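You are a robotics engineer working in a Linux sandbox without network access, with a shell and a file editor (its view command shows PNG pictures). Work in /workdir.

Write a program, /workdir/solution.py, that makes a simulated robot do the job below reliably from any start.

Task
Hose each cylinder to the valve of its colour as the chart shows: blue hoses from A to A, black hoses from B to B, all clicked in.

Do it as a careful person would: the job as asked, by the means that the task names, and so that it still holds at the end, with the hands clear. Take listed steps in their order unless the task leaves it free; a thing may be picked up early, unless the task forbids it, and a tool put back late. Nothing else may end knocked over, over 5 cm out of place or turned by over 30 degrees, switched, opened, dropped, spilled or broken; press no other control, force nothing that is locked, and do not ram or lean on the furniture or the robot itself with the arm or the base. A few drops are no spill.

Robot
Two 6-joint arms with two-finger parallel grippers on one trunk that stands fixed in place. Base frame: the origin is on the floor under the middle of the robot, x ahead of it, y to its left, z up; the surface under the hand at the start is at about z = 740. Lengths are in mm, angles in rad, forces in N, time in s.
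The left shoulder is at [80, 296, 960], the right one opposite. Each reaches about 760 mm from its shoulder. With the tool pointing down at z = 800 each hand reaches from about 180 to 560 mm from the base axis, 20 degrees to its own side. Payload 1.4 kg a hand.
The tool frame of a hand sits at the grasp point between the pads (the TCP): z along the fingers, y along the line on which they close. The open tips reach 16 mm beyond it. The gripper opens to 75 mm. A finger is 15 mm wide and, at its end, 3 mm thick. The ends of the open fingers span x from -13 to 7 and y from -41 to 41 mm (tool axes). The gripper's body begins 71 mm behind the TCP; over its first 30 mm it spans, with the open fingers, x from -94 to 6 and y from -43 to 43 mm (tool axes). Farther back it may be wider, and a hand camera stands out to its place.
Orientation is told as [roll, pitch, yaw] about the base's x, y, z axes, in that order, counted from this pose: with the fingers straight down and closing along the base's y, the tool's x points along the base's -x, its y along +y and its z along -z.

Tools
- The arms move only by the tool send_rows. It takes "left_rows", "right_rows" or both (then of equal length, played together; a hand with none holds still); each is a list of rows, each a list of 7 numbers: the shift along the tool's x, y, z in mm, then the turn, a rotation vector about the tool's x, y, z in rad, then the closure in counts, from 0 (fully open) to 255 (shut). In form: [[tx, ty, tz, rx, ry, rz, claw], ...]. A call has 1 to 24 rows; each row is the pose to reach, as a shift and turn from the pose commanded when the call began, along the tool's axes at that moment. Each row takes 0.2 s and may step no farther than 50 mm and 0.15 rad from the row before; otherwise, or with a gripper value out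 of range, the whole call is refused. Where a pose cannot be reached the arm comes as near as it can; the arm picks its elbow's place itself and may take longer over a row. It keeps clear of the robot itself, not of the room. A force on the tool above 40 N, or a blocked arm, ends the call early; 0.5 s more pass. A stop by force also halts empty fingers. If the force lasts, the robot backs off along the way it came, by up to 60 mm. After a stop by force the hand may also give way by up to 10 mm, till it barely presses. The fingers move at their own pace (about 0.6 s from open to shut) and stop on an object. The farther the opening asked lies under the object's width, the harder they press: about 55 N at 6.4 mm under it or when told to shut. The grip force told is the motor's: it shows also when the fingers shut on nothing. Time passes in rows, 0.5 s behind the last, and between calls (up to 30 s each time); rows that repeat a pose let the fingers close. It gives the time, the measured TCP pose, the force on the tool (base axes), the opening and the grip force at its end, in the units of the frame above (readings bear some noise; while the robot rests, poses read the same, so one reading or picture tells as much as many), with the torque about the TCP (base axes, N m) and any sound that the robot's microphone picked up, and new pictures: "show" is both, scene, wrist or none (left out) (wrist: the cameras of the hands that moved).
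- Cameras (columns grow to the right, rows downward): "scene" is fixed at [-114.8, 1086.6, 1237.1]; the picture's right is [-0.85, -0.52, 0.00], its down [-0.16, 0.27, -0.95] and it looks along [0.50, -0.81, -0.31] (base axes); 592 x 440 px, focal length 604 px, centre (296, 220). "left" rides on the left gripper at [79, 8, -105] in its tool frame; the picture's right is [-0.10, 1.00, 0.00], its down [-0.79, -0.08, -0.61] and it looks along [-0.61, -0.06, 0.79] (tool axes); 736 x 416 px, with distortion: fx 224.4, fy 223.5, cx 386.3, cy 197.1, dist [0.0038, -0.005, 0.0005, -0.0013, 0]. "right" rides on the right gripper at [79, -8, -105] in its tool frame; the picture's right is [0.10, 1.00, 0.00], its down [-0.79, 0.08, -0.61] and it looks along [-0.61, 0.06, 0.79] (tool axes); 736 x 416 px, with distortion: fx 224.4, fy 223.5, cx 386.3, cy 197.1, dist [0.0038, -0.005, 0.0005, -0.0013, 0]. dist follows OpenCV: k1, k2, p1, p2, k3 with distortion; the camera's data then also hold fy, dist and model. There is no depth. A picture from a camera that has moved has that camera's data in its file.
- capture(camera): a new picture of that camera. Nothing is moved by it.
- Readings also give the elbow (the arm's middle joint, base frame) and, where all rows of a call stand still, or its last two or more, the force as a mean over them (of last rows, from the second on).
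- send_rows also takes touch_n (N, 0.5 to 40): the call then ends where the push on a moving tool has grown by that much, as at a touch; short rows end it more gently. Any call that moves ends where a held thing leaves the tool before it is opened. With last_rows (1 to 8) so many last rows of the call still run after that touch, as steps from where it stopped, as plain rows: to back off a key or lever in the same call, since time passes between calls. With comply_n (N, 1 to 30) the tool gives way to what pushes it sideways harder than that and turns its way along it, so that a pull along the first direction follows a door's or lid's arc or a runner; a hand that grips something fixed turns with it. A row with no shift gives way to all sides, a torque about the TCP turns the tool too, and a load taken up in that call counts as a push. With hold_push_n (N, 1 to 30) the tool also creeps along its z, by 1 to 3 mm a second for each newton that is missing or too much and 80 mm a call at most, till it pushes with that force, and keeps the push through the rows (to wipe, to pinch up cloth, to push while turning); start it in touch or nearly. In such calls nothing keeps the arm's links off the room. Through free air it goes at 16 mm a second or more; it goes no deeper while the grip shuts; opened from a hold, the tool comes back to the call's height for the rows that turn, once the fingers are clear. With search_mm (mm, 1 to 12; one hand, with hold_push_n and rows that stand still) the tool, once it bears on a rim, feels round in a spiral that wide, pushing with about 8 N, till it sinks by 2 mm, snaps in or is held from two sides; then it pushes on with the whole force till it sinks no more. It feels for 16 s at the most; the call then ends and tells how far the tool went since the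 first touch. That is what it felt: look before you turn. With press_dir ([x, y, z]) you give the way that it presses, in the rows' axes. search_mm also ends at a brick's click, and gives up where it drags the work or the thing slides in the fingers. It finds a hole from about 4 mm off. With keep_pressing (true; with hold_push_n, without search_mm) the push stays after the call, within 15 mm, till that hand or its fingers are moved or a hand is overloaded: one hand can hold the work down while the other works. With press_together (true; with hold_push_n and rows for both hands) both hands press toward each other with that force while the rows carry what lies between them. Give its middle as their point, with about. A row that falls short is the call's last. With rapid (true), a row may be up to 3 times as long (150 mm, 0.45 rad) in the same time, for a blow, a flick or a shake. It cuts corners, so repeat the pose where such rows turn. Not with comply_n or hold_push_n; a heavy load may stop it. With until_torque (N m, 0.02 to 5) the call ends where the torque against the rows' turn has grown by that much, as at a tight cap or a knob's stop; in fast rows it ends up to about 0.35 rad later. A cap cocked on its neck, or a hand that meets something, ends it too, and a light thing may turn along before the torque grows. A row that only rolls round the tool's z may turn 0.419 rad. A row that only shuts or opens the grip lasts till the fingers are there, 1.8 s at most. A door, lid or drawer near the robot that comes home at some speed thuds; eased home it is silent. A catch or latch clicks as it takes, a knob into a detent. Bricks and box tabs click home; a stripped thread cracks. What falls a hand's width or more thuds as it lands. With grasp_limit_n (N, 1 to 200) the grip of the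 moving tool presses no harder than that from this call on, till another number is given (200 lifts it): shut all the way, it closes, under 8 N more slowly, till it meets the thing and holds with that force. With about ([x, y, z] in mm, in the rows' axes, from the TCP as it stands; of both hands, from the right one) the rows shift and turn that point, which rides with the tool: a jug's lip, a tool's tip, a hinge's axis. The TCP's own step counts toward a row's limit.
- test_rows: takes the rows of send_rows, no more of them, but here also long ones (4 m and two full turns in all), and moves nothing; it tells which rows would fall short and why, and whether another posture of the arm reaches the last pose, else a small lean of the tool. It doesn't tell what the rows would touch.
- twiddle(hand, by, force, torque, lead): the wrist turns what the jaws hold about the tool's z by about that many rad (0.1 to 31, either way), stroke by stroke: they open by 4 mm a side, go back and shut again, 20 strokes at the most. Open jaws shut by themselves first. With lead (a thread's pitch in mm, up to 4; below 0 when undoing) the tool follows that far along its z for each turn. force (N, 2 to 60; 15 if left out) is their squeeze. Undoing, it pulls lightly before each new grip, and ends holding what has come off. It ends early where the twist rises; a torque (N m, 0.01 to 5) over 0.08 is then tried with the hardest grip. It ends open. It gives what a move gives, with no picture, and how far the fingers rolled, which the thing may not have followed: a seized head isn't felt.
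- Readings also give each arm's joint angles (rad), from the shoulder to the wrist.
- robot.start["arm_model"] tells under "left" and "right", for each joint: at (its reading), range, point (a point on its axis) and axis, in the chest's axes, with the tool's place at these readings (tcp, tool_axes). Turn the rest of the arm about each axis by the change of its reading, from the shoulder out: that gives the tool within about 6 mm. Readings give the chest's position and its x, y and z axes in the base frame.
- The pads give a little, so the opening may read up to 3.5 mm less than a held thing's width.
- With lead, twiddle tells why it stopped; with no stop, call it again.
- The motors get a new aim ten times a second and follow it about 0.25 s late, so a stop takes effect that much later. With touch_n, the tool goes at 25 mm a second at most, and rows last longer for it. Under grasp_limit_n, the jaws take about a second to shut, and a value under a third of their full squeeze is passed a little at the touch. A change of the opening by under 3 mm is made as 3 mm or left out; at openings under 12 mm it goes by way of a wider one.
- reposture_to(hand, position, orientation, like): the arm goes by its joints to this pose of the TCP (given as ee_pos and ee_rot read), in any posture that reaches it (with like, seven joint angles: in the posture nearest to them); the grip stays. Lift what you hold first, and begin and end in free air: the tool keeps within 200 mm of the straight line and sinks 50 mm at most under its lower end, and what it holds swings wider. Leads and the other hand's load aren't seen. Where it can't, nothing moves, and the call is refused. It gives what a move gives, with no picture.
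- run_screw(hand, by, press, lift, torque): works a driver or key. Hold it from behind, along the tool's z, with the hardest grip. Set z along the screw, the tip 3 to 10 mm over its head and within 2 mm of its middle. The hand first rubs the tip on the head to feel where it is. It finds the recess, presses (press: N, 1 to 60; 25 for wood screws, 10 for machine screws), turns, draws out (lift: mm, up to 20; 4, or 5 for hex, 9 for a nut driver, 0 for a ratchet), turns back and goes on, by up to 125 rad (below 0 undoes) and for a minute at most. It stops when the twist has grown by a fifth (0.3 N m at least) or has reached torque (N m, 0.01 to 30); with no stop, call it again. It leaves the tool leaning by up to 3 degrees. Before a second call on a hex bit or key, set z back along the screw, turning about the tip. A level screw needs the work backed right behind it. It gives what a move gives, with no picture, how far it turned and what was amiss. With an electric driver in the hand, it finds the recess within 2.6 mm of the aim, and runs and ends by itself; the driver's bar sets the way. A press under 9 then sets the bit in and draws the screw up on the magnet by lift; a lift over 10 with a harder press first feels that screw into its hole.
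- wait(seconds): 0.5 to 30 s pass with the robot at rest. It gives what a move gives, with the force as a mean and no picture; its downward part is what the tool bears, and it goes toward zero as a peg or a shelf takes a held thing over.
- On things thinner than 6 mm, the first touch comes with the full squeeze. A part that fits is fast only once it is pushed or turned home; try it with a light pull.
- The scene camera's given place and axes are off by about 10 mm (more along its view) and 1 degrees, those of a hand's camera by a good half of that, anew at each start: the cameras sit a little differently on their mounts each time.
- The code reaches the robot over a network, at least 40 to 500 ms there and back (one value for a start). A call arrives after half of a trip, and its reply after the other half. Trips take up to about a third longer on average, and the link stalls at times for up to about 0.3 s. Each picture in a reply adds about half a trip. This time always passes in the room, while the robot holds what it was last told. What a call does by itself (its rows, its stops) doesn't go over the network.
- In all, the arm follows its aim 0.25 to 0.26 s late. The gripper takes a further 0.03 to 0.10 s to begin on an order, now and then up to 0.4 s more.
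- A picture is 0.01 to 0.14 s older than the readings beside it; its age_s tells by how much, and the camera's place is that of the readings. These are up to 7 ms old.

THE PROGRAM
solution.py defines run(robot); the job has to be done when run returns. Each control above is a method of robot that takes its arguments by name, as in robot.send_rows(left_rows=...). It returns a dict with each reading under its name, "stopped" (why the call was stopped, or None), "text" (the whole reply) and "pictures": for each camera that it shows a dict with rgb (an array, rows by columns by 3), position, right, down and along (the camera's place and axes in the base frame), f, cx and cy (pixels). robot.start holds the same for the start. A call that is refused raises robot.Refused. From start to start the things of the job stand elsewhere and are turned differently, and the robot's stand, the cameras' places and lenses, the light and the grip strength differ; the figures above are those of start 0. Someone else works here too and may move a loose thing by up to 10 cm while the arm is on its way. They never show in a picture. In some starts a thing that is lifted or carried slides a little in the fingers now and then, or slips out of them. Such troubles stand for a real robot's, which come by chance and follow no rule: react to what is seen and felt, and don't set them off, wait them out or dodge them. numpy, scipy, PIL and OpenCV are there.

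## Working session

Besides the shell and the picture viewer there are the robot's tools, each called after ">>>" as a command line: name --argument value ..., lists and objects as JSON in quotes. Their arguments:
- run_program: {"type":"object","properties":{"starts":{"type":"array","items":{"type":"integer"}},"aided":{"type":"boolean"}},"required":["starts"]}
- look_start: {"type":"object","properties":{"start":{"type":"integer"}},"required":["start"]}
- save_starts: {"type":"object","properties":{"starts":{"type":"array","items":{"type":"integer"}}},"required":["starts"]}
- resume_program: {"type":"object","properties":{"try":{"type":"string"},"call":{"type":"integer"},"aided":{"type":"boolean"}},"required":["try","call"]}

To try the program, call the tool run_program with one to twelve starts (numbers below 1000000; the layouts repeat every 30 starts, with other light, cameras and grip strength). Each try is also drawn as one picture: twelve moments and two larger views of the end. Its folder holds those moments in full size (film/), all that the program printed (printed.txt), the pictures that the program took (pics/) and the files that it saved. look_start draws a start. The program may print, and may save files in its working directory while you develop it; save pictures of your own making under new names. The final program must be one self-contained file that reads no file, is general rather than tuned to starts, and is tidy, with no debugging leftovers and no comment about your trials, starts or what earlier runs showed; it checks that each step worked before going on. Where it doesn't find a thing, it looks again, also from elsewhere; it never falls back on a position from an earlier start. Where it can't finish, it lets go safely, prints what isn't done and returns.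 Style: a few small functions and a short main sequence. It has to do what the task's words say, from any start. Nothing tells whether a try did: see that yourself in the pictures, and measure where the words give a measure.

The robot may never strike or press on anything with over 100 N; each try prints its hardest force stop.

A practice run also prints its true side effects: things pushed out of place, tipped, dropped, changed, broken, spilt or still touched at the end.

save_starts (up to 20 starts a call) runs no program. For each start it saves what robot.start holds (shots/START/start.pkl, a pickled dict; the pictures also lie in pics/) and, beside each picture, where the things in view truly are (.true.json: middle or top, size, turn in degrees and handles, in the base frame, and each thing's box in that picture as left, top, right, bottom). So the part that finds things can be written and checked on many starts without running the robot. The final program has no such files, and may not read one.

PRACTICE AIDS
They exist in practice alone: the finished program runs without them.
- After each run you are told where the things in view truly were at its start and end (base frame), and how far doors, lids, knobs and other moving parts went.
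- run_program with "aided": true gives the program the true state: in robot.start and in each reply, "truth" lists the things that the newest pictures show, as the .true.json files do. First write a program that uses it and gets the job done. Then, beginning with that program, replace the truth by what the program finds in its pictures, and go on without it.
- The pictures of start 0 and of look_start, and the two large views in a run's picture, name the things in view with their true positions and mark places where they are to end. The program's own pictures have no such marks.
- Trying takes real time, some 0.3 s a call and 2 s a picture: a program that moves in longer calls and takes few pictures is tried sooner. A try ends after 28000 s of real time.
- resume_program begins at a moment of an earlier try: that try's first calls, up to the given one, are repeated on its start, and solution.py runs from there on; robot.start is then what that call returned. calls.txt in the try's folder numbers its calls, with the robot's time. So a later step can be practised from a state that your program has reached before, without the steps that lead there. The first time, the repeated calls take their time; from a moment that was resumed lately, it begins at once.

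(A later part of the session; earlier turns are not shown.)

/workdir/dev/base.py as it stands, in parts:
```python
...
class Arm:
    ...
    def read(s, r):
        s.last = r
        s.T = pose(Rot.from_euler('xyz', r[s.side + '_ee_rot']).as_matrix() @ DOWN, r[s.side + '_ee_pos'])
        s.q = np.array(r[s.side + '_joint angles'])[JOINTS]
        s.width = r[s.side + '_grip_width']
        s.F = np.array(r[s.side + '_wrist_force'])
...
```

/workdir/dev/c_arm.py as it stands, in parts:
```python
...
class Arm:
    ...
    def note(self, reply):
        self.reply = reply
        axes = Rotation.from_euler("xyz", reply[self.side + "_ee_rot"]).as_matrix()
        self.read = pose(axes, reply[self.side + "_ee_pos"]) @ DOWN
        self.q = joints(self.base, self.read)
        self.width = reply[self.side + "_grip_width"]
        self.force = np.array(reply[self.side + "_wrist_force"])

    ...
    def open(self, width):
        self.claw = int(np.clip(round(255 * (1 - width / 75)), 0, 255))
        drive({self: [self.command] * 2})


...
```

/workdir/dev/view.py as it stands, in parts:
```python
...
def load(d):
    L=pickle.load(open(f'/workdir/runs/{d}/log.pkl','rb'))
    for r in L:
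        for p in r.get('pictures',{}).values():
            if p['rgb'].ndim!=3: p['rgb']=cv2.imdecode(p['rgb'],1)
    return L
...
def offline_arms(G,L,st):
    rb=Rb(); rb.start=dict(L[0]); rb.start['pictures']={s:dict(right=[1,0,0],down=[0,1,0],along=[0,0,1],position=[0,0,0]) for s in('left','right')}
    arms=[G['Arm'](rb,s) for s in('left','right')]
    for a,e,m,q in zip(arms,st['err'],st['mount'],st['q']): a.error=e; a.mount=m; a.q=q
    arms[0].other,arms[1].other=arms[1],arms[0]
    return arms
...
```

```bash
cd /workdir/dev; python3 t82.py 052; grep -h "plate \[\|plan " /workdir/runs/052_start{113,71,68,92,81,74,102}/notes.txt | cut -c1-260
```

```text
H 55 ('z0', [-2.4, -1.9, -1.3, -0.6, -0.1]) ('x', [-2.4, -0.9, 0.8, 2.7, 3.6]) ('x-hole', [-3.4, -2.3, 0.1, 1.3, 1.6]) ('dz', [-1.6, -1.3, -0.4, 0.8, 1.3]) ('up', [3.1, 4.1, 5.0, 6.0, 6.6]) ('steps', [3.0, 4.0, 5.0, 7.6, 9.0])
T 46 ('z0', [-1.6, -0.9, 0.4, 1.1, 1.6]) ('x', [-9.0, -4.8, -2.9, 0.7, 3.2]) ('x-hole', [-3.7, -1.3, 0.2, 1.5, 2.4]) ('dz', [-2.2, -1.2, -0.6, 0.1, 0.5]) ('up', [3.5, 4.4, 6.5, 7.8, 8.7]) ('steps', [3.0, 5.0, 7.0, 9.0, 12.0])
102 266 (9,7) lT 13.6 ports 6 z0 -0.4 x -13.0 x-hole -11.9 dz -0.1 steps 5 3.5 up 0.6
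102 701 (5,3) rH 13.6 ports 1 z0 -1.0 x -6.3 x-hole -6.7 dz 1.4 steps 4 4.0 up 0.2
102 909 (4,2) lH 13.4 ports 1 z0 -1.6 x -0.4 x-hole -2.2 dz 0.8 steps 6 4.0 up 4.2 1:5.7 -2:10.0*
105 600 (1,11) lT 12.9 ports 2 z0 1.6 x -5.1 x-hole 0.8 dz -1.1 steps 7 3.5 up 4.8 1:8.3 -2:13.2*
109 578 (1,11) lT 13.3 ports 2 z0 0.9 x -2.0 x-hole 2.2 dz -1.5 steps 7 4.5 up 4.7 1:7.9 -2:11.4*
109 722 (4,2) rT 12.2 ports 2 z0 0.2 x -2.8 x-hole -0.3 dz 0.1 steps 9 5.0 up 3.2 1:7.1 -2:11.0*
113 98 (9,7) lT 13.5 ports 7 z0 3.2 x -13.1 x-hole -3.4 dz -10.4 steps 3 3.0 up 6.9 1:13.1 -2:14.6 -5:13.9 -8:14.1
113 112 (9,7) rH 13.6 ports 4 z0 -1.1 x 1.5 x-hole 0.9 dz -0.3 steps 4 4.0 up 5.4
113 263 (9,7) lT 13.1 ports 2 z0 -1.9 x -7.5 x-hole -10.0 dz 3.2 steps 1 3.0 up -6.5
113 302 (9,7) rH 13.5 ports 4 z0 -1.2 x -0.3 x-hole -1.1 dz -0.8 steps 5 4.0 up 5.6
113 543 (9,7) lT 11.9 ports 2 z0 -2.7 x -6.8 x-hole -11.2 dz 2.7 steps 6 3.5 up -0.8
113 580 (9,7) rH 11.4 ports 4 z0 1.0 x -12.2 x-hole -7.8 dz 0.0 steps 8 4.0 up 0.7
113 824 (9,7) lT 13.4 ports 0 z0 -16.5 x -9.2 x-hole -46.8 dz 1.6 steps 1 3.0 up -1.6
113 914 (9,7) rH 13.8 ports 4 z0 -1.1 x 11.5 x-hole 10.9 dz 30.0 steps 22 4.0 up -22.7
68 788 (1,11) lT 11.8 ports 1 z0 -0.1 x -1.6 x-hole 0.2 dz -0.1 steps 6 4.0 up -0.1
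68 826 (1,11) rH 13.5 ports 1 z0 -1.7 x -0.0 x-hole -2.0 dz -0.7 steps 7 4.5 up 6.3
68 1021 (1,11) lT 11.8 ports 1 z0 0.3 x -7.8 x-hole -5.0 dz -0.1 steps 11 5.0 up 4.5 1:6.0 -2:6.0 4:7.2 7:10.1*
71 211 (9,7) rH 12.4 ports 4 z0 -0.6 x 0.3 x-hole 0.9 dz 0.0 steps 8 5.0 up 5.2 1:6.9 -2:12.1*
71 443 (5,3) lT 12.1 ports 5 z0 0.7 x -4.1 x-hole -0.4 dz -0.3 steps 6 4.0 up 4.7 1:8.2 -2:9.1 -5:9.0 -8:8.9
71 461 (5,3) rH 13.3 ports 2 z0 -1.4 x 2.4 x-hole 1.1 dz 0.5 steps 5 4.5 up 4.0 1:6.2 -2:10.1*
71 815 (1,11) lT 13.0 ports 2 z0 1.1 x -8.2 x-hole -3.5 dz -0.9 steps 12 5.5 up 2.3
71 888 (1,11) rH 13.5 ports 1 z0 -2.0 x -4.7 x-hole -7.5 dz 1.1 steps 5 3.5 up 0.6
71 1090 (1,11) lT 12.1 ports 2 z0 1.3 x -8.7 x-hole -3.5 dz -0.5 steps 13 6.5 up 3.9 1:5.4 -2:6.1 -5:4.6 -8:3.4
71 1104 (1,11) rH 13.3 ports 1 z0 -1.9 x 3.3 x-hole 0.8 dz 0.2 steps 4 4.0 up 4.1
74 102 (9,7) lT 11.8 ports 9 z0 0.4 x -2.6 x-hole 0.4 dz -0.5 steps 8 5.0 up 5.8 1:7.9 -2:12.4*
74 349 (5,3) lT 12.0 ports 7 z0 -0.1 x -0.2 x-hole 1.6 dz -0.7 steps 6 4.0 up 5.2
74 366 (5,3) rH 13.5 ports 2 z0 -0.2 x -9.4 x-hole -7.8 dz 1.2 steps 6 4.0 up 1.2
74 496 (5,3) rT 12.0 ports 2 z0 1.3 x -11.3 x-hole -6.1 dz 0.8 steps 6 4.5 up 1.6
74 614 (5,3) rT 13.3 ports 2 z0 1.8 x -13.4 x-hole -7.0 dz 2.0 steps 9 4.0 up 0.8
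74 770 (5,3) rT 11.7 ports 2 z0 4.6 x -11.4 x-hole 1.7 dz -1.5 steps 9 4.5 up 2.5
74 819 (5,3) lH 12.0 ports 6 z0 -0.4 x 0.1 x-hole 1.2 dz -0.8 steps 7 4.0 up 5.2
74 1061 (5,3) rH 13.4 ports 3 z0 0.2 x -11.2 x-hole -8.7 dz 0.4 steps 7 3.5 up 1.1
74 1225 (4,2) rT 12.0 ports 4 z0 -0.2 x 0.1 x-hole 1.7 dz -0.9 steps 9 5.5 up 5.5 1:6.9 -2:10.3*
74 1247 (4,2) lH 13.0 ports 3 z0 -0.3 x -0.3 x-hole 1.0 dz -1.2 steps 7 4.5 up 4.4 1:6.6 -2:11.0*
92 96 (9,7) lT 12.6 ports 6 z0 -0.3 x 0.1 x-hole 1.4 dz -0.6 steps 5 4.0 up 5.0 1:6.4 -2:10.8*
92 362 (5,3) lT 13.3 ports 5 z0 -0.7 x 0.1 x-hole 0.5 dz -0.2 steps 8 5.0 up 3.5 1:6.0 -2:7.9*
92 634 (0,10) rT 13.0 ports 1 z0 -0.4 x -3.7 x-hole -2.6 dz 0.2 steps 8 4.0 up 6.4
92 654 (0,10) lH 13.7 ports 1 z0 -2.1 x 2.0 x-hole -1.0 dz 1.5 steps 6 4.0 up 2.5
92 1028 (1,11) lT 11.9 ports 2 z0 -0.2 x -2.8 x-hole -1.2 dz -0.5 steps 10 5.5 up 4.9 1:6.5 -2:9.9*
95 151 (9,7) lT 11.9 ports 6 z0 1.7 x -10.2 x-hole -4.1 dz 0.0 steps 4 3.0 up 0.9
95 530 (0,10) rT 13.6 ports 2 z0 -2.0 x 0.4 x-hole -2.4 dz -0.9 steps 5 3.5 up 9.2 1:10.9 -2:14.4*
96 468 (0,10) rT 11.8 ports 3 z0 0.8 x -6.0 x-hole -2.0 dz -0.9 steps 6 3.5 up 7.4 1:9.2 -2:13.4*
96 737 (4,2) rT 13.7 ports 1 z0 0.4 x -4.1 x-hole -1.1 dz -0.2 steps 9 5.0 up 5.2 1:6.7 -2:8.7 -5:12.5*
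99 594 (1,11) lT 13.5 ports 2 z0 1.2 x -2.4 x-hole 2.5 dz -1.9 steps 7 4.0 up 4.4 1:7.9 -2:12.1*
[43 76s] plan 9,7 0@-90/0@90 | 8,6 11@-65/294@55[-30,30] | 5,3 112@-80[-30,-30]/0@90 | 0,10 0@-90/305@80[0,-32] | 1,11 223@-35[-30,-30]/1@80 | 4,2 86@-55[-30,30]/318@35[-30,30] |
[43 76s] plate [484.839 -72.57  778.134   0.   ] 0.98 19
[40 74s] plan 9,7 0@-90/0@90 | 8,6 11@-65/294@55[-30,30] | 5,3 112@-80[-30,-30]/0@90 | 0,10 0@-90/305@80[0,-32] | 1,11 959@-70[-30,-30]/1@80 | 4,2 86@-55[-30,30]/432@65[-30,30] |
[40 74s] plate [387.138 -12.693 778.245   0.03 ] 1.14 16
[38 73s] plan 9,7 0@-90/0@90 | 8,6 11@-65/294@55[-30,30] | 5,3 112@-80[-30,-30]/0@90 | 4,2 42@-55/344@65[0,32] | 0,10 23@-90/305@80[0,-32] | 1,11 620@-65*[-30,-30]/1@80 |
[38 73s] plate [391.005  69.048 778.065  -0.016] 0.79 17
[41 74s] plan 9,7 0@-90/0@90 | 8,6 11@-65/294@55[-30,30] | 5,3 112@-80[-30,-30]/0@90 | 4,2 42@-55/344@65[0,32] | 0,10 23@-90/305@80[0,-32] | 1,11 620@-65*[-30,-30]/1@80 |
[41 74s] plate [397.596 -19.066 777.982   0.017] 0.89 18
[42 89s] plan 0,10 1@-85/194@20* | 9,7 43@-65[0,32]/0@90 | 8,6 11@-65/309@55[-30,30] | 1,11 223@-35[-30,-30]/1@80 | 5,3 667@-85*[-45,0]/0@90 | 4,2 86@-55[-30,30]/318@35[-30,30] |
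[42 89s] plate [511.571 104.064 777.748  -0.047] 0.87 17
[43 75s] plan 9,7 0@-90/0@90 | 8,6 11@-65/294@55[-30,30] | 5,3 112@-80[-30,-30]/0@90 | 4,2 42@-55/344@65[0,32] | 0,10 23@-90/305@80[0,-32] | 1,11 620@-65*[-30,-30]/1@80 |
[43 75s] plate [395.673 -20.932 777.768   0.008] 0.97 19
[43 74s] plan 0,10 0@-85/194@20* | 9,7 43@-65[0,32]/0@90 | 8,6 11@-65/309@55[-30,30] | 1,11 223@-35[-30,-30]/1@80 | 5,3 628@-90*[-45,0]/0@90 | 4,2 86@-55[-30,30]/318@35[-30,30] |
[43 74s] plate [489.512 130.738 777.868   0.015] 0.97 16
```

```bash
cd /workdir/dev; for s in 102 95 68 71 92; do echo == $s; grep -h -B1 "drag " /workdir/runs/052_start$s/notes.txt | grep -v "^--" | awk '/\] drag/{ if ($NF<2.6) {print prev; print $0} } {prev=$0}' | sed 's/  */ /g; s/\[ /[/g; s/ \]/]/g' | cut -c1-420; done
```

```text
== 102
[256 394s] land left [7.3 -0.2 2.3] [11.9 -2.6 6.8] [-0. -0.01 0.01 -0.01 0. 0.] q0.42[-3.3 -0.2] 13.6 6 
[266 402s] drag left 59 hole -1.0 [8.6 -6.2 -0.4] 3.0:[7.5 -5.6 -0.2] 3.5:[3.4 -2.2 -0.2] 3.5:[-1.6 1.1 -1.1] 3.5:[-5. -1.7 -0.5] 3.5:[-13. 3.3 -0.5] side 0.5 upright 0.6
[693 1003s] land right [12.1 1. 8.2] [0. 0. 0. 0. 0. 0.] q0.81[0.7 -1.5] 13.6 1 
[701 1008s] drag right 56 hole 0.3 [8.7 2.7 -1.] 3.0:[6.6 2.5 0.2] 3.0:[5.4 2.3 0.5] 3.5:[4.8 2.6 0.8] 4.0:[-6.3 -9.8 0.4]? side -1.0 upright 0.2
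[710 1020s] land right [9.3 -3. 3.7] [11.1 2.7 6.7] [-0. -0.01 0. 0.01 0.02 0.01] q0.78[0.7 -1.5] 13.6 1 
[720 1027s] drag right 56 hole 0.0 [8.4 5.9 -0.9] 3.0:[5.1 4.9 -0.] 3.0:[0.4 2.4 0.2] 3.0:[-2.2 0.7 -0.3]? 3.0:[-5.1 1. -0.3]? 3.0:[-10.8 -1. -0.3]? side 0.0 upright 0.8
[727 1037s] land right [9.1 0.3 4.6] [-0. -0.01 0. 0.01 0.02 0.01] q0.83[0.5 -1.5] 13.6 1 
[739 1045s] drag right 56 hole 0.5 [6.7 5.5 -1.1] 3.0:[3.2 4.9 0.2] 3.0:[-1.4 -2. 0.3]? 3.0:[-1.9 3.3 -0.2] 3.0:[-2.6 2.8 0.] 3.5:[-3. 3. 0.2] 4.0:[-14.9 -8.8 0.2]? side -0.8 upright 0.7
== 95
[143 271s] land left [9.7 -2.6 1.8] [10.6 -0.3 6.4] [0. -0. -0.01 0. -0. -0.] q0.37[2.2 -0.5] 11.9 6 
[151 277s] drag left 59 hole -4.0 [10.6 -0.5 1.7] 3.0:[8.1 -0.9 1.8] 3.0:[3.2 -0.7 1.9] 3.0:[-2. 0.2 1.7] 3.0:[-10.2 -0.3 1.7] side 0.0 upright 0.9
== 68
[775 1176s] land left [10.3 -9. 5.4] [9. -4.8 4.7] [8.3 -2.9 4.4] [8.6 -1.5 4.7] [0.01 -0. -0.01 -0.02 0.02 -0.] q0.57[-1.7 0.7] 11.8 1 
[788 1189s] drag left 59 hole -1.8 [9.7 0.8 -0.1] 3.0:[5.6 2.2 0.4] 3.0:[2.2 1.6 0.2] 3.0:[-0.9 -1. -0.6] 3.0:[-1.4 -0.9 -0.5] 3.5:[-1.6 -0.8 -0.3] 4.0:[-1.6 -0.5 -0.2] side 0.5 upright -0.1
[865 1296s] land left [14.8 10.9 12.1] [13. 1.2 9.8] [-0. -0. -0. 0.01 -0.01 -0.] q0.52[-2.5 0.7] 11.8 1 
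[875 1303s] drag left 59 hole -0.5 [7.7 -3.2 -0.6] 3.0:[1.1 -0.5 -0.3] 3.0:[-2.4 -0.6 -0.4] 3.0:[-3.2 -0.4 0.1] 3.5:[-6.3 -0. 0.3] 3.5:[-10.1 -0.6 0.3] side 0.1 upright 1.0
[882 1314s] land left [10.9 1.7 6.5] [-0. -0. -0. 0.01 -0.01 -0.] q0.53[-2.2 0.5] 11.8 1 
[898 1325s] drag left 59 hole -0.3 [8. -1.1 -0.7] 3.0:[4.3 -0.4 0.] 3.0:[0.5 -0.5 -0.5] 3.0:[0.2 -0.7 -0.1] 3.5:[0. -0.6 0.2] 4.0:[-2.6 -0.3 -0.3] 4.0:[-3.6 -0.6 0.2] 4.5:[-5. 0.4 0.4] 4.5:[-8.2 0.2 0.3] side 0.5 upright 0.9
[905 1336s] land left [11.1 1.6 6.7] [-0. -0. -0. 0.01 -0.01 -0.] q0.53[-2.5 0.7] 11.8 1 
[918 1349s] drag left 59 hole -1.7 [8.7 -0.5 -0.1] 3.0:[5.9 -0.3 0.3] 3.0:[2.8 0.4 0.1] 3.0:[0.3 -0.5 -0.2] 3.0:[0.2 -0.6 -0.1] 3.5:[-0.1 -0.5 0.1] 4.0:[-0.2 -0.5 0.3] side 1.3 upright 1.0
[925 1359s] land left [10.7 0.4 6.1] [-0. -0. -0. 0.01 -0.01 -0.] q0.53[-2.5 0.5] 11.8 1 
[935 1367s] drag left 59 hole -0.2 [8.7 -1.8 -0.8] 3.0:[5. -2.1 0.1] 3.0:[0.7 -0.4 -0.1] 3.0:[-2.1 -2.2 -0.3] 3.0:[-5.1 -0.9 0.2] 3.0:[-9.3 -1.7 0.3] side 0.0 upright 0.4
== 71
[790 1215s] land left [6.1 -1.4 3.1] [9.1 1.8 4.2] [0. -0.01 0. -0.01 -0. 0.] q0.35[-2.5 0.2] 13.0 2 
[815 1236s] drag left 59 hole -4.0 [10.4 0.8 1.1] 3.0:[9.9 0.6 1.1] 3.5:[8.8 0.3 1.] 4.0:[8. -2.6 1.1] 4.5:[6.7 1. 1.1] 4.5:[4.9 -0. 1.1] 4.5:[2.1 -0.3 1.1] 4.5:[1.7 -0.3 1.3] 5.0:[-0.4 -0.3 1.1] 5.0:[-1.1 -0.3 1.1] 5.5:[-3.2 0.2 1.3] 5.5:[-8.1 0.6 0.2] 5.5:[-8.2 0.7 0.2] side 0.2 upright 2.3
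[822 1246s] land left [9.3 -1.9 5.1] [0. -0.01 0. -0.01 -0. 0.] q0.32[-2.5 0.] 12.8 2 
[845 1266s] drag left 59 hole -4.0 [10.8 -0.2 1.] 3.0:[9.5 -0.6 1.] 3.5:[9.1 -0.6 1.] 4.0:[7.8 -1.3 1.] 4.5:[6.1 -0.8 1.3] 4.5:[3.9 -0.4 1.3] 4.5:[1.6 0.1 0.9] 4.5:[-0.5 -0.1 1.2] 4.5:[-2.2 0.1 1.4] 4.5:[-6.4 -0.1 0.7] 4.5:[-6.6 -0.3 0.6] 5.0:[-6.7 -0.3 0.6] side 0.7 upright 2.5
[878 1298s] land right [11.6 -0.9 8.4] [0. 0. 0. 0. 0. 0.] q0.51[-1.5 -2.2] 13.5 1 
[888 1306s] drag right 56 hole 2.7 [8.8 3.6 -2.] 3.0:[6.6 3.4 -1.] 3.0:[1.1 -1.2 -1.5] 3.0:[-0.9 0.6 -0.9] 3.0:[-2. 0. -0.8] 3.5:[-4.7 -0.4 -0.9] side -0.0 upright 0.6
[949 1379s] land left [9.7 0.5 4.8] [0. -0.01 0. -0.01 -0. 0.] q0.49[-2.8 -0.6] 11.9 2 
[972 1399s] drag left 59 hole -4.0 [10.4 1.4 0.9] 3.0:[9.2 1. 1.] 3.5:[8.6 1.1 1.] 4.0:[6.8 0.4 1.3] 4.0:[5.7 0. 1.3] 4.5:[3.6 -0.4 0.1] 4.5:[1.6 -0.8 0.3] 4.5:[-0.5 -0.9 1.2] 4.5:[-1.4 -0.8 1.3] 5.0:[-6.1 -0.2 0.6] 5.0:[-6.1 -0.3 0.4] 5.5:[-6.1 -0.3 0.5] side -0.2 upright 2.4
== 92
[641 958s] land left [9.2 4.6 5.9] [9.5 -1.8 6.7] [-0. -0.01 0. 0.01 -0.01 -0.] q0.61[0.2 0.5] 13.7 1 
[654 971s] drag left 56 hole 2.9 [9. -1.7 -2.1] 3.0:[6.8 -1.5 -0.8] 3.0:[5.1 -0.5 -0.8] 3.0:[2.4 -0.6 -1.1] 3.0:[2.3 -0.5 -0.7] 3.5:[2.1 -0.5 -0.6] 4.0:[2. -0.8 -0.6] side 0.5 upright 2.5
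[661 980s] land left [9.2 -1.6 4.] [-0. -0.01 0. 0.01 -0.01 -0.] q0.59[0. 0.2] 13.7 1 
[675 990s] drag left 56 hole 2.7 [8.1 -3.9 -2.] 3.0:[5.4 -3.3 -0.7] 3.0:[0.5 1.5 -1.2] 3.0:[-0.5 -0.1 -1.1] 3.0:[-0.9 -0.1 -0.9] 3.5:[-1. -0.1 -0.8] 4.0:[-1.7 0. -0.6] 4.5:[-6. 0.3 -0.5] side 0.0 upright 1.4
[682 1000s] land left [9.6 -1.4 3.9] [-0. -0.01 0. 0.01 -0.01 -0.] q0.59[0. 0.2] 13.7 1 
[696 1011s] drag left 56 hole 2.3 [9. -3.5 -1.8] 3.0:[7. -3.3 -0.7] 3.0:[2.9 -0.7 -1.1] 3.0:[2.7 -0.7 -0.9] 3.5:[0.3 1.2 -1.1] 3.5:[-1.4 0.8 -0.7] 3.5:[-2.9 1.5 -0.5] 3.5:[-5.7 1.6 -0.6] side 0.5 upright 1.1
[703 1021s] land left [9.8 -2.2 4.9] [-0. -0.01 0. 0.01 -0.01 -0.] q0.53[0. 0.5] 13.7 1 
[717 1031s] drag left 56 hole 3.2 [8.7 -4.2 -2.2] 3.0:[5.8 -3.7 -0.9] 3.0:[0.5 1. -1.4] 3.0:[-0. -0.9 -1.4] 3.0:[-0.9 -0.9 -0.9] 3.5:[-1.6 -1.1 -0.6] 4.0:[-2.3 -1.1 -0.5] 4.5:[-6.5 -1.4 -0.5] side -0.1 upright 1.2
```

```bash
cd /workdir/dev; cat n.sh; W=140 ./n.sh 052_start81 432 560 | grep -v "  T \|>>" | head -70
```

```text
#!/bin/bash
# n.sh RUN_startS [from to] : compact notes
grep -v '  plug \[\|   T \|colours\|plan \|STEP\|heard' /workdir/runs/$1/notes.txt | awk -v a=${2:-0} -v b=${3:-99999} '{n=substr($1,2)+0} n>=a && n<=b' | sed -E 's/ +/ /g; s/\[ /[/g; s/\.\]/]/g; s/\. / /g' | awk '/ drag /{n=split($0,p,"]"); s=p[1] "]" p[2] "]"; if(n>5) s=s " .." (n-5) ".."; for(i=(n>5?n-2:3);i<n;i++) s=s p[i] "]"; print s p[n]; next} {print}' | cut -c1-${W:-170}
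[432 751s] DONE (8, 6) True
[449 785s] pinch right [543 -368 756] [0.8 0 -0.3] 5.1 [3.1 -0.2 1.1] to [368 -448 766]
[470 830s] pinch right [346 -445 756] [-0.8 -0.2 0.6] 5.1 [-0.8 0.4 1.1] to [488 -317 766]
[494 881s] pick right [335 -219 747] clutter 0 0 miss [-0.4 0.3 -2.7] 13.4 [0.3 0.9 0.6]
[507 918s] standing []
[507 918s] MISHAP the free plug was not seen standing
[520 951s] standing [(0.65, [393.0, -14.0, 741.0])]
[520 951s] lifted 0.26
[530 968s] take left [402.5 -12.3 737.9] axis [-0.594 0.173 -0.786] miss [-4.97 1.66 3.65 -0.01 -0.02 -0 ] 0.0
[532 973s] MISHAP the fingers missed the free plug
[535 980s] recall left [-15.561 13.364 9.094 -1.818 -1.634 0.155]
[541 996s] recall left [0.921 0.243 -1.354 -0.052 0.057 -0.033]
[547 1009s] standing [(0.68, [383.0, -29.0, 741.0])]
[547 1009s] lifted -0.59
[555 1028s] take left [400 -24.4 741.9] axis [-0.49 0.178 -0.853] miss [-5.72 2.49 3.6 -0.02 -0.02 0.01] 0.2
[557 1032s] MISHAP the fingers missed the free plug
```

```bash
cd /workdir/dev; for s in 81 102 105 68 71 92 95; do echo == $s; awk '/pinch /{if(p){print p; print buf; print $0; print "--"} p=$0; buf=""; next} /pick /{p=""} /  plug \[/{if(p && length(buf)<700) buf=buf "\n" $0}' /workdir/runs/052_start$s/notes.txt | sed -E 's/ +/ /g; s/\[ /[/g; s/\.\]/]/g; s/\. / /g' | grep -v '^$' | cut -c1-120 | head -22; done
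```

```text
== 81
[449 785s] pinch right [543 -368 756] [0.8 0 -0.3] 5.1 [3.1 -0.2 1.1] to [368 -448 766]
[460 810s] plug [289 -268 747] 104 clutter 15 seen 0.93 alone 0.71 turn 108 False X room 106
[460 810s] plug [332 -243 747] 87 clutter 0 seen 1.00 alone 0.80 turn 134 True X room 117
[460 810s] plug [381 -260 747] 95 clutter 0 seen 0.93 alone 0.80 turn -165 True X room 124
[462 814s] plug [515 -377 747] 20 clutter 21 seen 0.91 alone 0.67 turn -129 True X room -89
[462 814s] plug [288 -269 747] 106 clutter 4 seen 0.42 alone 0.31 turn 5 False X room 108
[462 814s] plug [333 -244 747] 87 clutter 1 seen 0.93 alone 0.60 turn 144 True X room 119
[462 814s] plug [382 -261 747] 96 clutter 0 seen 0.73 alone 0.53 turn -144 True X room 123
[464 819s] plug [518 -379 747] 20 clutter 16 seen 0.16 alone 0.13 turn 0 False X room -91
[470 830s] pinch right [346 -445 756] [-0.8 -0.2 0.6] 5.1 [-0.8 0.4 1.1] to [488 -317 766]
--
[581 1086s] pinch right [458 -193 756] [2.1 1.6 0.8] 4.6 [1 0 2] to [368 -448 766]
[592 1113s] plug [403 -192 747] -82 clutter 32 seen 0.31 alone 0.09 turn -5 False X room -14
[592 1113s] plug [312 -260 747] 141 clutter 2 seen 0.67 alone 0.69 turn -124 False X room 47
[594 1117s] plug [501 -371 747] 32 clutter 7 seen 0.98 alone 0.96 turn -150 True room -37
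[594 1117s] plug [403 -193 747] -83 clutter 8 seen 0.56 alone 0.16 turn -5 False X room -18
[594 1117s] plug [312 -260 747] 136 clutter 0 seen 0.16 alone 0.71 turn -15 False X room 56
[596 1121s] plug [504 -372 747] 31 clutter 1 seen 0.13 alone 0.11 turn 0 False X room -39
[603 1135s] pinch right [320 -428 756] [-3.2 -1 -0.2] 4.2 [0.6 -0.6 2.1] to [312 -362 766]
--
[706 1376s] pinch right [459 -210 756] [-0.5 1.2 0.5] 4.6 [-0.7 -1.4 1.4] to [368 -448 766]
[717 1402s] plug [410 -208 747] -86 clutter 12 seen 0.20 alone 0.16 turn -5 False X room -12
== 102
[486 692s] pinch right [534 -300 756] [0.6 3.8 2.3] 5.2 [-1.7 0.6 0.6] to [436 -432 766]
[497 714s] plug [334 -266 747] 113 clutter 60 seen 0.84 alone 0.64 turn 165 True X room 87
[497 714s] plug [371 -251 747] 98 clutter 53 seen 0.84 alone 0.64 turn 180 True X room 121
[499 717s] plug [335 -268 747] 114 clutter 3 seen 1.00 alone 0.84 turn 160 True X room 85
[499 717s] plug [371 -252 747] 99 clutter 8 seen 1.00 alone 0.84 turn 170 True X room 117
[499 717s] plug [446 -248 747] 82 clutter 194 seen 0.98 alone 0.76 turn -150 True X room 125
[501 721s] plug [429 -250 747] 104 clutter 558 seen 0.47 alone 0.04 turn -57 False X room 70
[501 721s] plug [447 -249 747] 98 clutter 268 seen 0.49 alone 0.00 turn -57 False X room 84
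[510 734s] pinch right [434 -438 756] [2.9 2.2 2.6] 5.0 [-0.5 0.8 3.3] to [393 -202 766]
--
== 105
[670 1002s] pinch left [721 378 752] [1.8 1 3.4] 4.2 [0.1 0 2.6] to [297 436 762]
[681 1028s] plug [249 266 747] -107 clutter 377 seen 1.00 alone 0.89 turn -175 True X room 71
[681 1028s] plug [264 281 747] -127 clutter 187 seen 1.00 alone 0.96 turn 206 False room 92
[683 1030s] plug [263 282 747] -130 clutter 156 seen 1.00 alone 0.64 turn 206 False X room 87
[694 1046s] pinch left [321 446 756] [0.5 1.9 -0.4] 4.6 [0.4 -0.6 1 ] to [436 432 766]
--
== 68
[52 100s] pinch right [235 -257 756] [0.5 0.3 2 ] 5.0 [0.3 0.9 3.3] to [332 -459 766]
[63 123s] plug [478 -162 747] 73 clutter 7 seen 1.00 alone 0.87 turn 180 True X room 29
[63 123s] plug [402 -202 747] 95 clutter 7 seen 0.40 alone 0.64 turn -5 False X room 135
[63 123s] plug [342 -208 747] 95 clutter 0 seen 0.96 alone 0.71 turn -52 False X room 135
[63 123s] plug [282 -290 747] 85 clutter 0 seen 1.00 alone 0.87 turn 180 True X room 61
[63 123s] plug [536 -179 747] 75 clutter 0 seen 1.00 alone 0.89 turn -175 True X room 43
[63 123s] plug [340 -313 747] -97 clutter 3 seen 0.20 alone 0.36 turn 26 False X room 30
[63 123s] plug [341 -276 747] 95 clutter 3 seen 0.24 alone 0.56 turn 21 False X room 136
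[65 127s] plug [481 -164 747] 73 clutter 7 seen 1.00 alone 0.87 turn 175 True X room 29
[73 141s] pinch right [322 -468 756] [1.1 -0.7 -0.1] 4.3 [-0.1 0.3 2 ] to [333 -362 766]
--
[201 325s] pinch left [598 442 756] [0.7 0.7 2.4] 4.3 [-1.7 -0.8 0.5] to [289 436 766]
[212 349s] plug [391 271 747] -83 clutter 18 seen 1.00 alone 0.36 turn 155 True X room 31
[212 349s] plug [329 266 747] -83 clutter 0 seen 0.91 alone 0.56 turn -21 False X room 25
[212 349s] plug [242 292 747] -93 clutter 300 seen 1.00 alone 0.42 turn -170 True X room 43
[212 349s] plug [209 307 747] -125 clutter 327 seen 0.91 alone 0.49 turn 10 False X room 47
[212 349s] plug [393 365 747] -87 clutter 209 seen 0.93 alone 0.51 turn 180 True X room 80
[212 349s] plug [335 359 747] -70 clutter 109 seen 0.91 alone 0.58 turn -180 True X room 70
[212 349s] plug [399 395 747] 78 clutter 22 seen 0.20 alone 0.20 turn 10 False X room -21
[212 349s] plug [318 391 747] 92 clutter 45 seen 0.24 alone 0.22 turn 0 False X room -34
[225 367s] pinch left [289 472 756] [-0.1 -1.9 0.7] 4.3 [0.4 -1.1 1.4] to [327 365 766]
--
== 71
[716 1075s] pinch right [275 -137 756] [-0.8 -0.3 3.5] 4.5 [-0.9 0.7 3.3] to [319 -410 766]
[727 1100s] plug [329 -265 747] 107 clutter 188 seen 1.00 alone 0.93 turn -196 True room 106
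[727 1100s] plug [319 -263 747] 89 clutter 240 seen 1.00 alone 0.93 turn 180 True room 110
[729 1104s] plug [320 -263 747] 89 clutter 195 seen 0.98 alone 0.98 turn 186 True room 111
[729 1104s] plug [329 -264 747] 108 clutter 226 seen 0.98 alone 0.98 turn -196 True room 104
[737 1117s] pinch right [353 -448 756] [1.8 -1.6 -0 ] 5.0 [0 0.7 2.5] to [333 -522 766]
--
== 92
[276 408s] pinch right [249 -360 756] [1.3 -0.6 -0.1] 4.7 [0.5 0.6 5.3] to [379 -468 766]
[287 430s] plug [524 -318 747] 77 clutter 7 seen 0.36 alone 0.47 turn 0 False X room 91
[287 430s] plug [435 -320 747] 45 clutter 234 seen 0.82 alone 0.82 turn 175 True X room 22
[287 430s] plug [463 -306 747] 78 clutter 383 seen 0.33 alone 0.56 turn 0 False X room 123
[287 430s] plug [449 -312 747] 66 clutter 581 seen 0.89 alone 0.82 turn -170 True X room 107
[289 434s] plug [526 -318 747] 77 clutter 7 seen 0.89 alone 0.87 turn -170 True X room 86
[289 434s] plug [437 -321 747] 44 clutter 106 seen 1.00 alone 1.00 turn 201 False room 19
[289 434s] plug [465 -306 747] 78 clutter 342 seen 0.84 alone 0.82 turn 180 True X room 122
[289 434s] plug [451 -312 747] 67 clutter 523 seen 1.00 alone 0.96 turn -175 True room 108
[297 448s] pinch right [459 -494 756] [0.2 0.4 0.1] 4.0 [-0.3 0.8 -0.3] to [278 -408 766]
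--
[545 801s] pinch left [241 358 756] [-0.4 -1 -0.1] 4.3 [-1.1 -0.4 4.7] to [456 399 766]
[556 825s] plug [458 241 747] -97 clutter 420 seen 0.49 alone 0.51 turn 26 False X room 87
[556 825s] plug [439 238 747] -100 clutter 354 seen 0.47 alone 0.24 turn -10 False X room 85
[558 828s] plug [440 238 747] -95 clutter 420 seen 0.96 alone 0.80 turn -186 True X room 86
[558 828s] plug [452 241 747] -104 clutter 416 seen 0.96 alone 0.73 turn 186 True X room 60
[558 828s] plug [498 430 747] 80 clutter 74 seen 0.49 alone 0.76 turn -88 False X room 59
[560 830s] plug [442 239 747] -95 clutter 370 seen 1.00 alone 0.64 turn -186 True X room 86
[560 830s] plug [455 241 747] -103 clutter 368 seen 1.00 alone 0.64 turn 186 True X room 61
[569 842s] pinch left [475 430 756] [0.1 -1.2 1.6] 4.7 [-0.5 -1 1.8] to [346 432 766]
--
== 95
[56 102s] pinch right [329 -363 756] [0.6 -2.3 0.5] 4.5 [0.3 0.5 2.5] to [346 -272 766]
[67 124s] plug [391 -153 747] 90 clutter 119 seen 1.00 alone 0.76 turn 180 True X room 95
[67 124s] plug [450 -145 747] 90 clutter 28 seen 1.00 alone 0.82 turn -165 True X room 85
[67 124s] plug [267 -96 747] 104 clutter 0 seen 0.96 alone 0.69 turn 165 True X room 84
[67 124s] plug [350 -88 747] 99 clutter 211 seen 0.91 alone 0.60 turn -165 True X room 57
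[67 124s] plug [623 -131 747] 88 clutter 54 seen 0.64 alone 0.64 turn 144 True X room -84
[69 128s] plug [267 -96 747] 105 clutter 214 seen 0.98 alone 0.62 turn 165 True X room 86
[69 128s] plug [451 -145 747] 90 clutter 5 seen 1.00 alone 0.84 turn -165 True X room 85
[69 128s] plug [392 -154 747] 90 clutter 77 seen 1.00 alone 0.78 turn 180 True X room 96
[77 141s] pinch right [344 -275 756] [1.2 -2.1 0.4] 4.5 [1.3 -0.2 2.6] to [423 -482 766]
--
[598 896s] pinch right [657 -316 755] [1.2 0.8 3.2] 4.5 [-2 -0.5 0.4] to [483 -402 765]
[609 919s] plug [366 -246 747] 117 clutter 0 seen 0.27 alone 0.24 turn 10 False X room 75
[609 919s] plug [412 -221 747] 119 clutter 10 seen 0.42 alone 0.40 turn 0 False X room 44
[611 923s] plug [412 -221 747] 120 clutter 0 seen 0.38 alone 0.36 turn 10 False X room 40
[611 923s] plug [366 -247 747] 117 clutter 0 seen 0.60 alone 0.84 turn 108 False X room 74
[613 927s] plug [414 -224 747] 122 clutter 379 seen 0.67 alone 0.58 turn -165 True X room 28
[619 937s] pinch right [482 -395 756] [2.3 -0.3 1.3] 4.9 [1.7 -0.3 0.5] to [346 -432 766]
--
```

```bash
cd /workdir/dev; cat p3.py; cat t42.py | head -40
```

```text
from t69 import *
import time
PL=[(499,-19,222,-70,3),(460,17,204,50,-6),(488,76,168,30,0),(398,-19,174,0,0),(512,103,162,-10,0),(395,-21,210,-100,3),(387,-13,228,0,3),(391,69,204,-110,6),(485,-73,222,110,0),(489,130,192,-110,3),(430,120,165,-100,0),(430,-70,165,0,-5)]
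def put(p):
    plate.place=np.array([*p[:2],778,0.]); plate.chart=shift(p[2],p[3],-38)@turn(2,np.radians(p[4]))@turn(1,CHART_LEAN)
if __name__=='__main__':
  for p in PL:
    put(p); print(p[:3],end=' '); t=time.time(); plan(plate,HOSES)
  print(time.time()-t); put(PL[1])
  U=[(9,7),(8,6),(5,3),(0,10),(1,11),(4,2)]
  for port,yaw,before in((6,65,U[:1]),(5,-100,U[:2]),(5,-90,U[:2]),(10,80,U[:3]),(1,-40,U[:4]),(1,-60,U[:4]),(1,-5,U[:4]),(4,-55,U[:5]),(2,55,U[:5]),(9,-70,U[1:5]),(5,-90,[U[i] for i in(0,1,3,4)])):
            h=[h for h in U if port in h][0]; k=h.index(port); s,a,w=stances(arms[k],plate,port,h[1-k],U); i=np.argmin(abs(s-[np.radians(yaw),0.66,0,0,0]).sum(1)); print('   old',port,yaw,[int(w[h][i]) for h in before],end=';')
# offline: survey logic on the saved survey pictures of a run
from view import *
import time
G={'dbg':dbg,'keep':keep}
for f in 'a_geom b_kin c_arm d_plate e_plugs f_fetch'.split(): exec(open(f+'.py').read(),G)
globals().update(G)
def setup(d):
    L=load(d); st=[r for r in L if r.get('tag')=='cal'][0]['st']; arms=offline_arms(G,L,st)
    plate=Plate(arms); plate.place=st['place']; return L,arms,plate
def view_at(L,arms,n):
    r=[r for r in L if r['n']==n and r.get('pictures')][0]; side=list(r['pictures'])[0]
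    last=[x for x in L if x['n']<n and x.get('call') in('send_rows','wait')][-1]
    for a in arms: a.note(last)
    arm=arms[side=='right']; return arm,View(r['pictures'][side],arm.tool@arm.eye())
if __name__=='__main__':
    L,arms,plate=setup(sys.argv[1]); col=sys.argv[2]; looks=[]; hoses=[]; ims=[]
    for n in map(int,sys.argv[3].split(',')):
        arm,v=view_at(L,arms,n); lk=Look(v,col,arm.tool[:3,3]+[100,0,0],280); looks.append(lk); m=np.dstack([lk.tube,0*lk.tube,lk.bare]); im=np.ascontiguousarray(np.uint8(v.rgb)[...,::-1]); ims.append(im); len(sys.argv)>4 and ims.append(np.uint8(m*255))
        for p in lk.plugs:
            h=Lying(lk,p)
            print(n,h.plug[:3,3].round(),round(np.degrees(heading_of(h.plug))),'clutter %.0f seen %.2f alone %.2f turn %.0f'%(h.clutter,h.seen.mean(),h.alone.mean(),np.degrees(h.headings[-1]-h.headings[0])),h.whole,'room %.0f'%pick_room(arm,plate,h.plug))
            if h.whole: hoses.append(h)
            if 1:
                for q,a in zip(v.project(h.points),h.alone): cv2.circle(im,tuple(np.int32(q)),1,(255,255,0) if not h.whole else (0,255,255) if a else (0,0,255),-1)
    for h in sorted(hoses,key=lambda h:h.cost)[:1]:
        t=time.time(); P=plan_drag(arm,plate,looks,h,[]); pl=free_places(arm,plate,looks,h.bend)[0]
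        print('drag',h.plug[:3,3].round(),P and [p[:3,3].round() for p in [P[0],P[1][1],P[1][-1]]],pl[:3,3],np.degrees(heading_of(pl)),time.time()-t)
        if P:
            M=P[1][-1]@inv(P[0])
            for v,im in zip([l.view for l in looks],ims):
                for q in v.project(apply(M,h.points)): cv2.circle(im,tuple(np.int32(q)),1,(255,0,255),-1)
                cv2.circle(im,tuple(np.int32(v.project(apply(P[0],[0,0,13])))),6,(255,0,255),1)
    mont(ims,'/workdir/v/m.png',2)
```

```bash
cd /workdir/dev; cat > t86.py <<'E'
# joint angles at each landing
from view import *
import glob,re,sys
G={'dbg':dbg,'keep':keep}
for f in 'a_geom b_kin c_arm'.split(): exec(open(f+'.py').read(),G)
globals().update(G)
for s in sys.argv[2:]:
    d='%s_start%s'%(sys.argv[1],s); L=load(d); st=[r for r in L if r.get('tag')=='cal'][0]['st']; arms=offline_arms(G,L,st)
    by={r['n']:r for r in L if r.get('call')=='send_rows'}; o=[]; seen=set()
    for l in open('/workdir/runs/'+d+'/notes.txt'):
        m=re.match(r'\[(\d+) \d+s\] (.*)',l)
        if not m: continue
        w=m[2].split()
        if w[0]=='STEP': hose=eval(re.search(r'\(.*?\)',m[2]).group())
        if w[0]=='land' and (hose,w[1]) not in seen:
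            seen.add((hose,w[1])); a=arms[w[1]=='right']; a.note(by[int(m[1])-1]); o.append('%d:%.2f'%(hose[w[1]=='right'],a.q[2]))
    print(s,st['place'][:2].round(),*o)
E
python3 t86.py 052 113 102 81 105 109 95 96 99; sed -n 1,30p t69.py
```

```text
113 [485. -73.] 9:-1.31 7:-0.28
102 [490. 131.] 10:-1.27 0:0.07 9:-0.32 7:-0.71 6:-0.82 8:-0.35 1:0.41 11:-1.03 5:-0.27 3:-0.28 2:-0.47 4:0.06
81 [512. 104.] 10:-1.25 0:-0.10 9:-0.58 7:-0.69 6:-0.79 8:-0.58 1:0.28 11:-1.00
105 [494. -18.] 9:-0.97 7:-0.39 6:-0.22 8:-0.46 5:-0.35 3:-0.03 10:-0.87 0:-0.04 1:0.12 11:-0.67 2:0.10 4:-0.04
109 [498. -23.] 9:-1.06 7:-0.39 6:-0.22 8:-0.50 5:-0.40 3:-0.04 10:-0.86 0:-0.09 1:0.10 11:-0.67 2:0.10 4:-0.09
95 [488.  76.] 9:-0.75 7:-0.45 6:-0.50 8:-0.35 5:-0.19 3:-0.11 10:-1.36 0:0.02 1:0.34 11:-0.73 2:-0.21 4:0.06
96 [460.  17.] 9:-0.60 7:-0.16 6:-0.12 8:-0.23 5:-0.12 3:0.14 10:-0.66 0:0.14 1:0.35 11:-0.37 2:0.12 4:0.15
99 [499. -18.] 9:-1.02 7:-0.40 6:-0.25 8:-0.49 5:-0.40 3:-0.05 10:-0.92 0:-0.07 1:0.10 11:-0.68 2:0.07 4:-0.09
from view import *
G={'dbg':dbg,'keep':keep}
for f in 'a_geom b_kin c_arm d_plate e_plugs f_fetch g_take h_insert'.split(): exec(open(f+'.py').read(),G)
globals().update(G)
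L=pickle.load(open('/workdir/runs/049_start109/log.pkl','rb')); st=[r for r in L if r.get('tag')=='cal'][0]['st']; arms=offline_arms(G,L,st); del L
for a in arms: a.error=a.error*0
plate=Plate(arms)
HOSES=[(0,10),(1,11),(4,2),(5,3),(8,6),(9,7)]
if __name__=='__main__':
  print(arms[0].base)
  for xy in ((400,0),(450,25),(500,125),(500,-75)):
    plate.place=np.array([*xy,778,0.]); print(xy)
    sw=np.arange(-50,181,10); print('      ',' '.join('%4d'%s for s in sw))
    for side,ports in((0,(1,5,9)),(1,(2,6,10))):
        arm=arms[side]
        for port in ports:
            yaw=arm.sign*(np.radians(sw)-np.pi/2); grip=Grip(arm, inv(grasp(np.eye(4), TAKE_SLANT, TAKE_DEPTH)), 0)
            P=np.stack([plate.T@at_port(port,yaw)@holding_at(grip,t,[0,0,z]) for t,z in((0,-10),(0.37,0))],1)
            far=aim([250,-arm.sign*900,960]); r=arm.room(P,plate.solid[2:],far).min(1); s=slack(arm.joints_for(P)).min(1)*200
            cam=apply(inv(plate.T)@P[:,0],[[90,0,-116]]); ob=(abs(cam[...,:2]-BLOCKS[:,:2])<BLOCKS[:,2:]+16).all(-1).any(-1)
            print('p%-2d   '%port,' '.join(('%3d%s'%(max(-99,min(x,99)),'B' if o else 'j' if abs(x-y)<.01 else ' ')) for x,y,o in zip(r,s,ob)))
```

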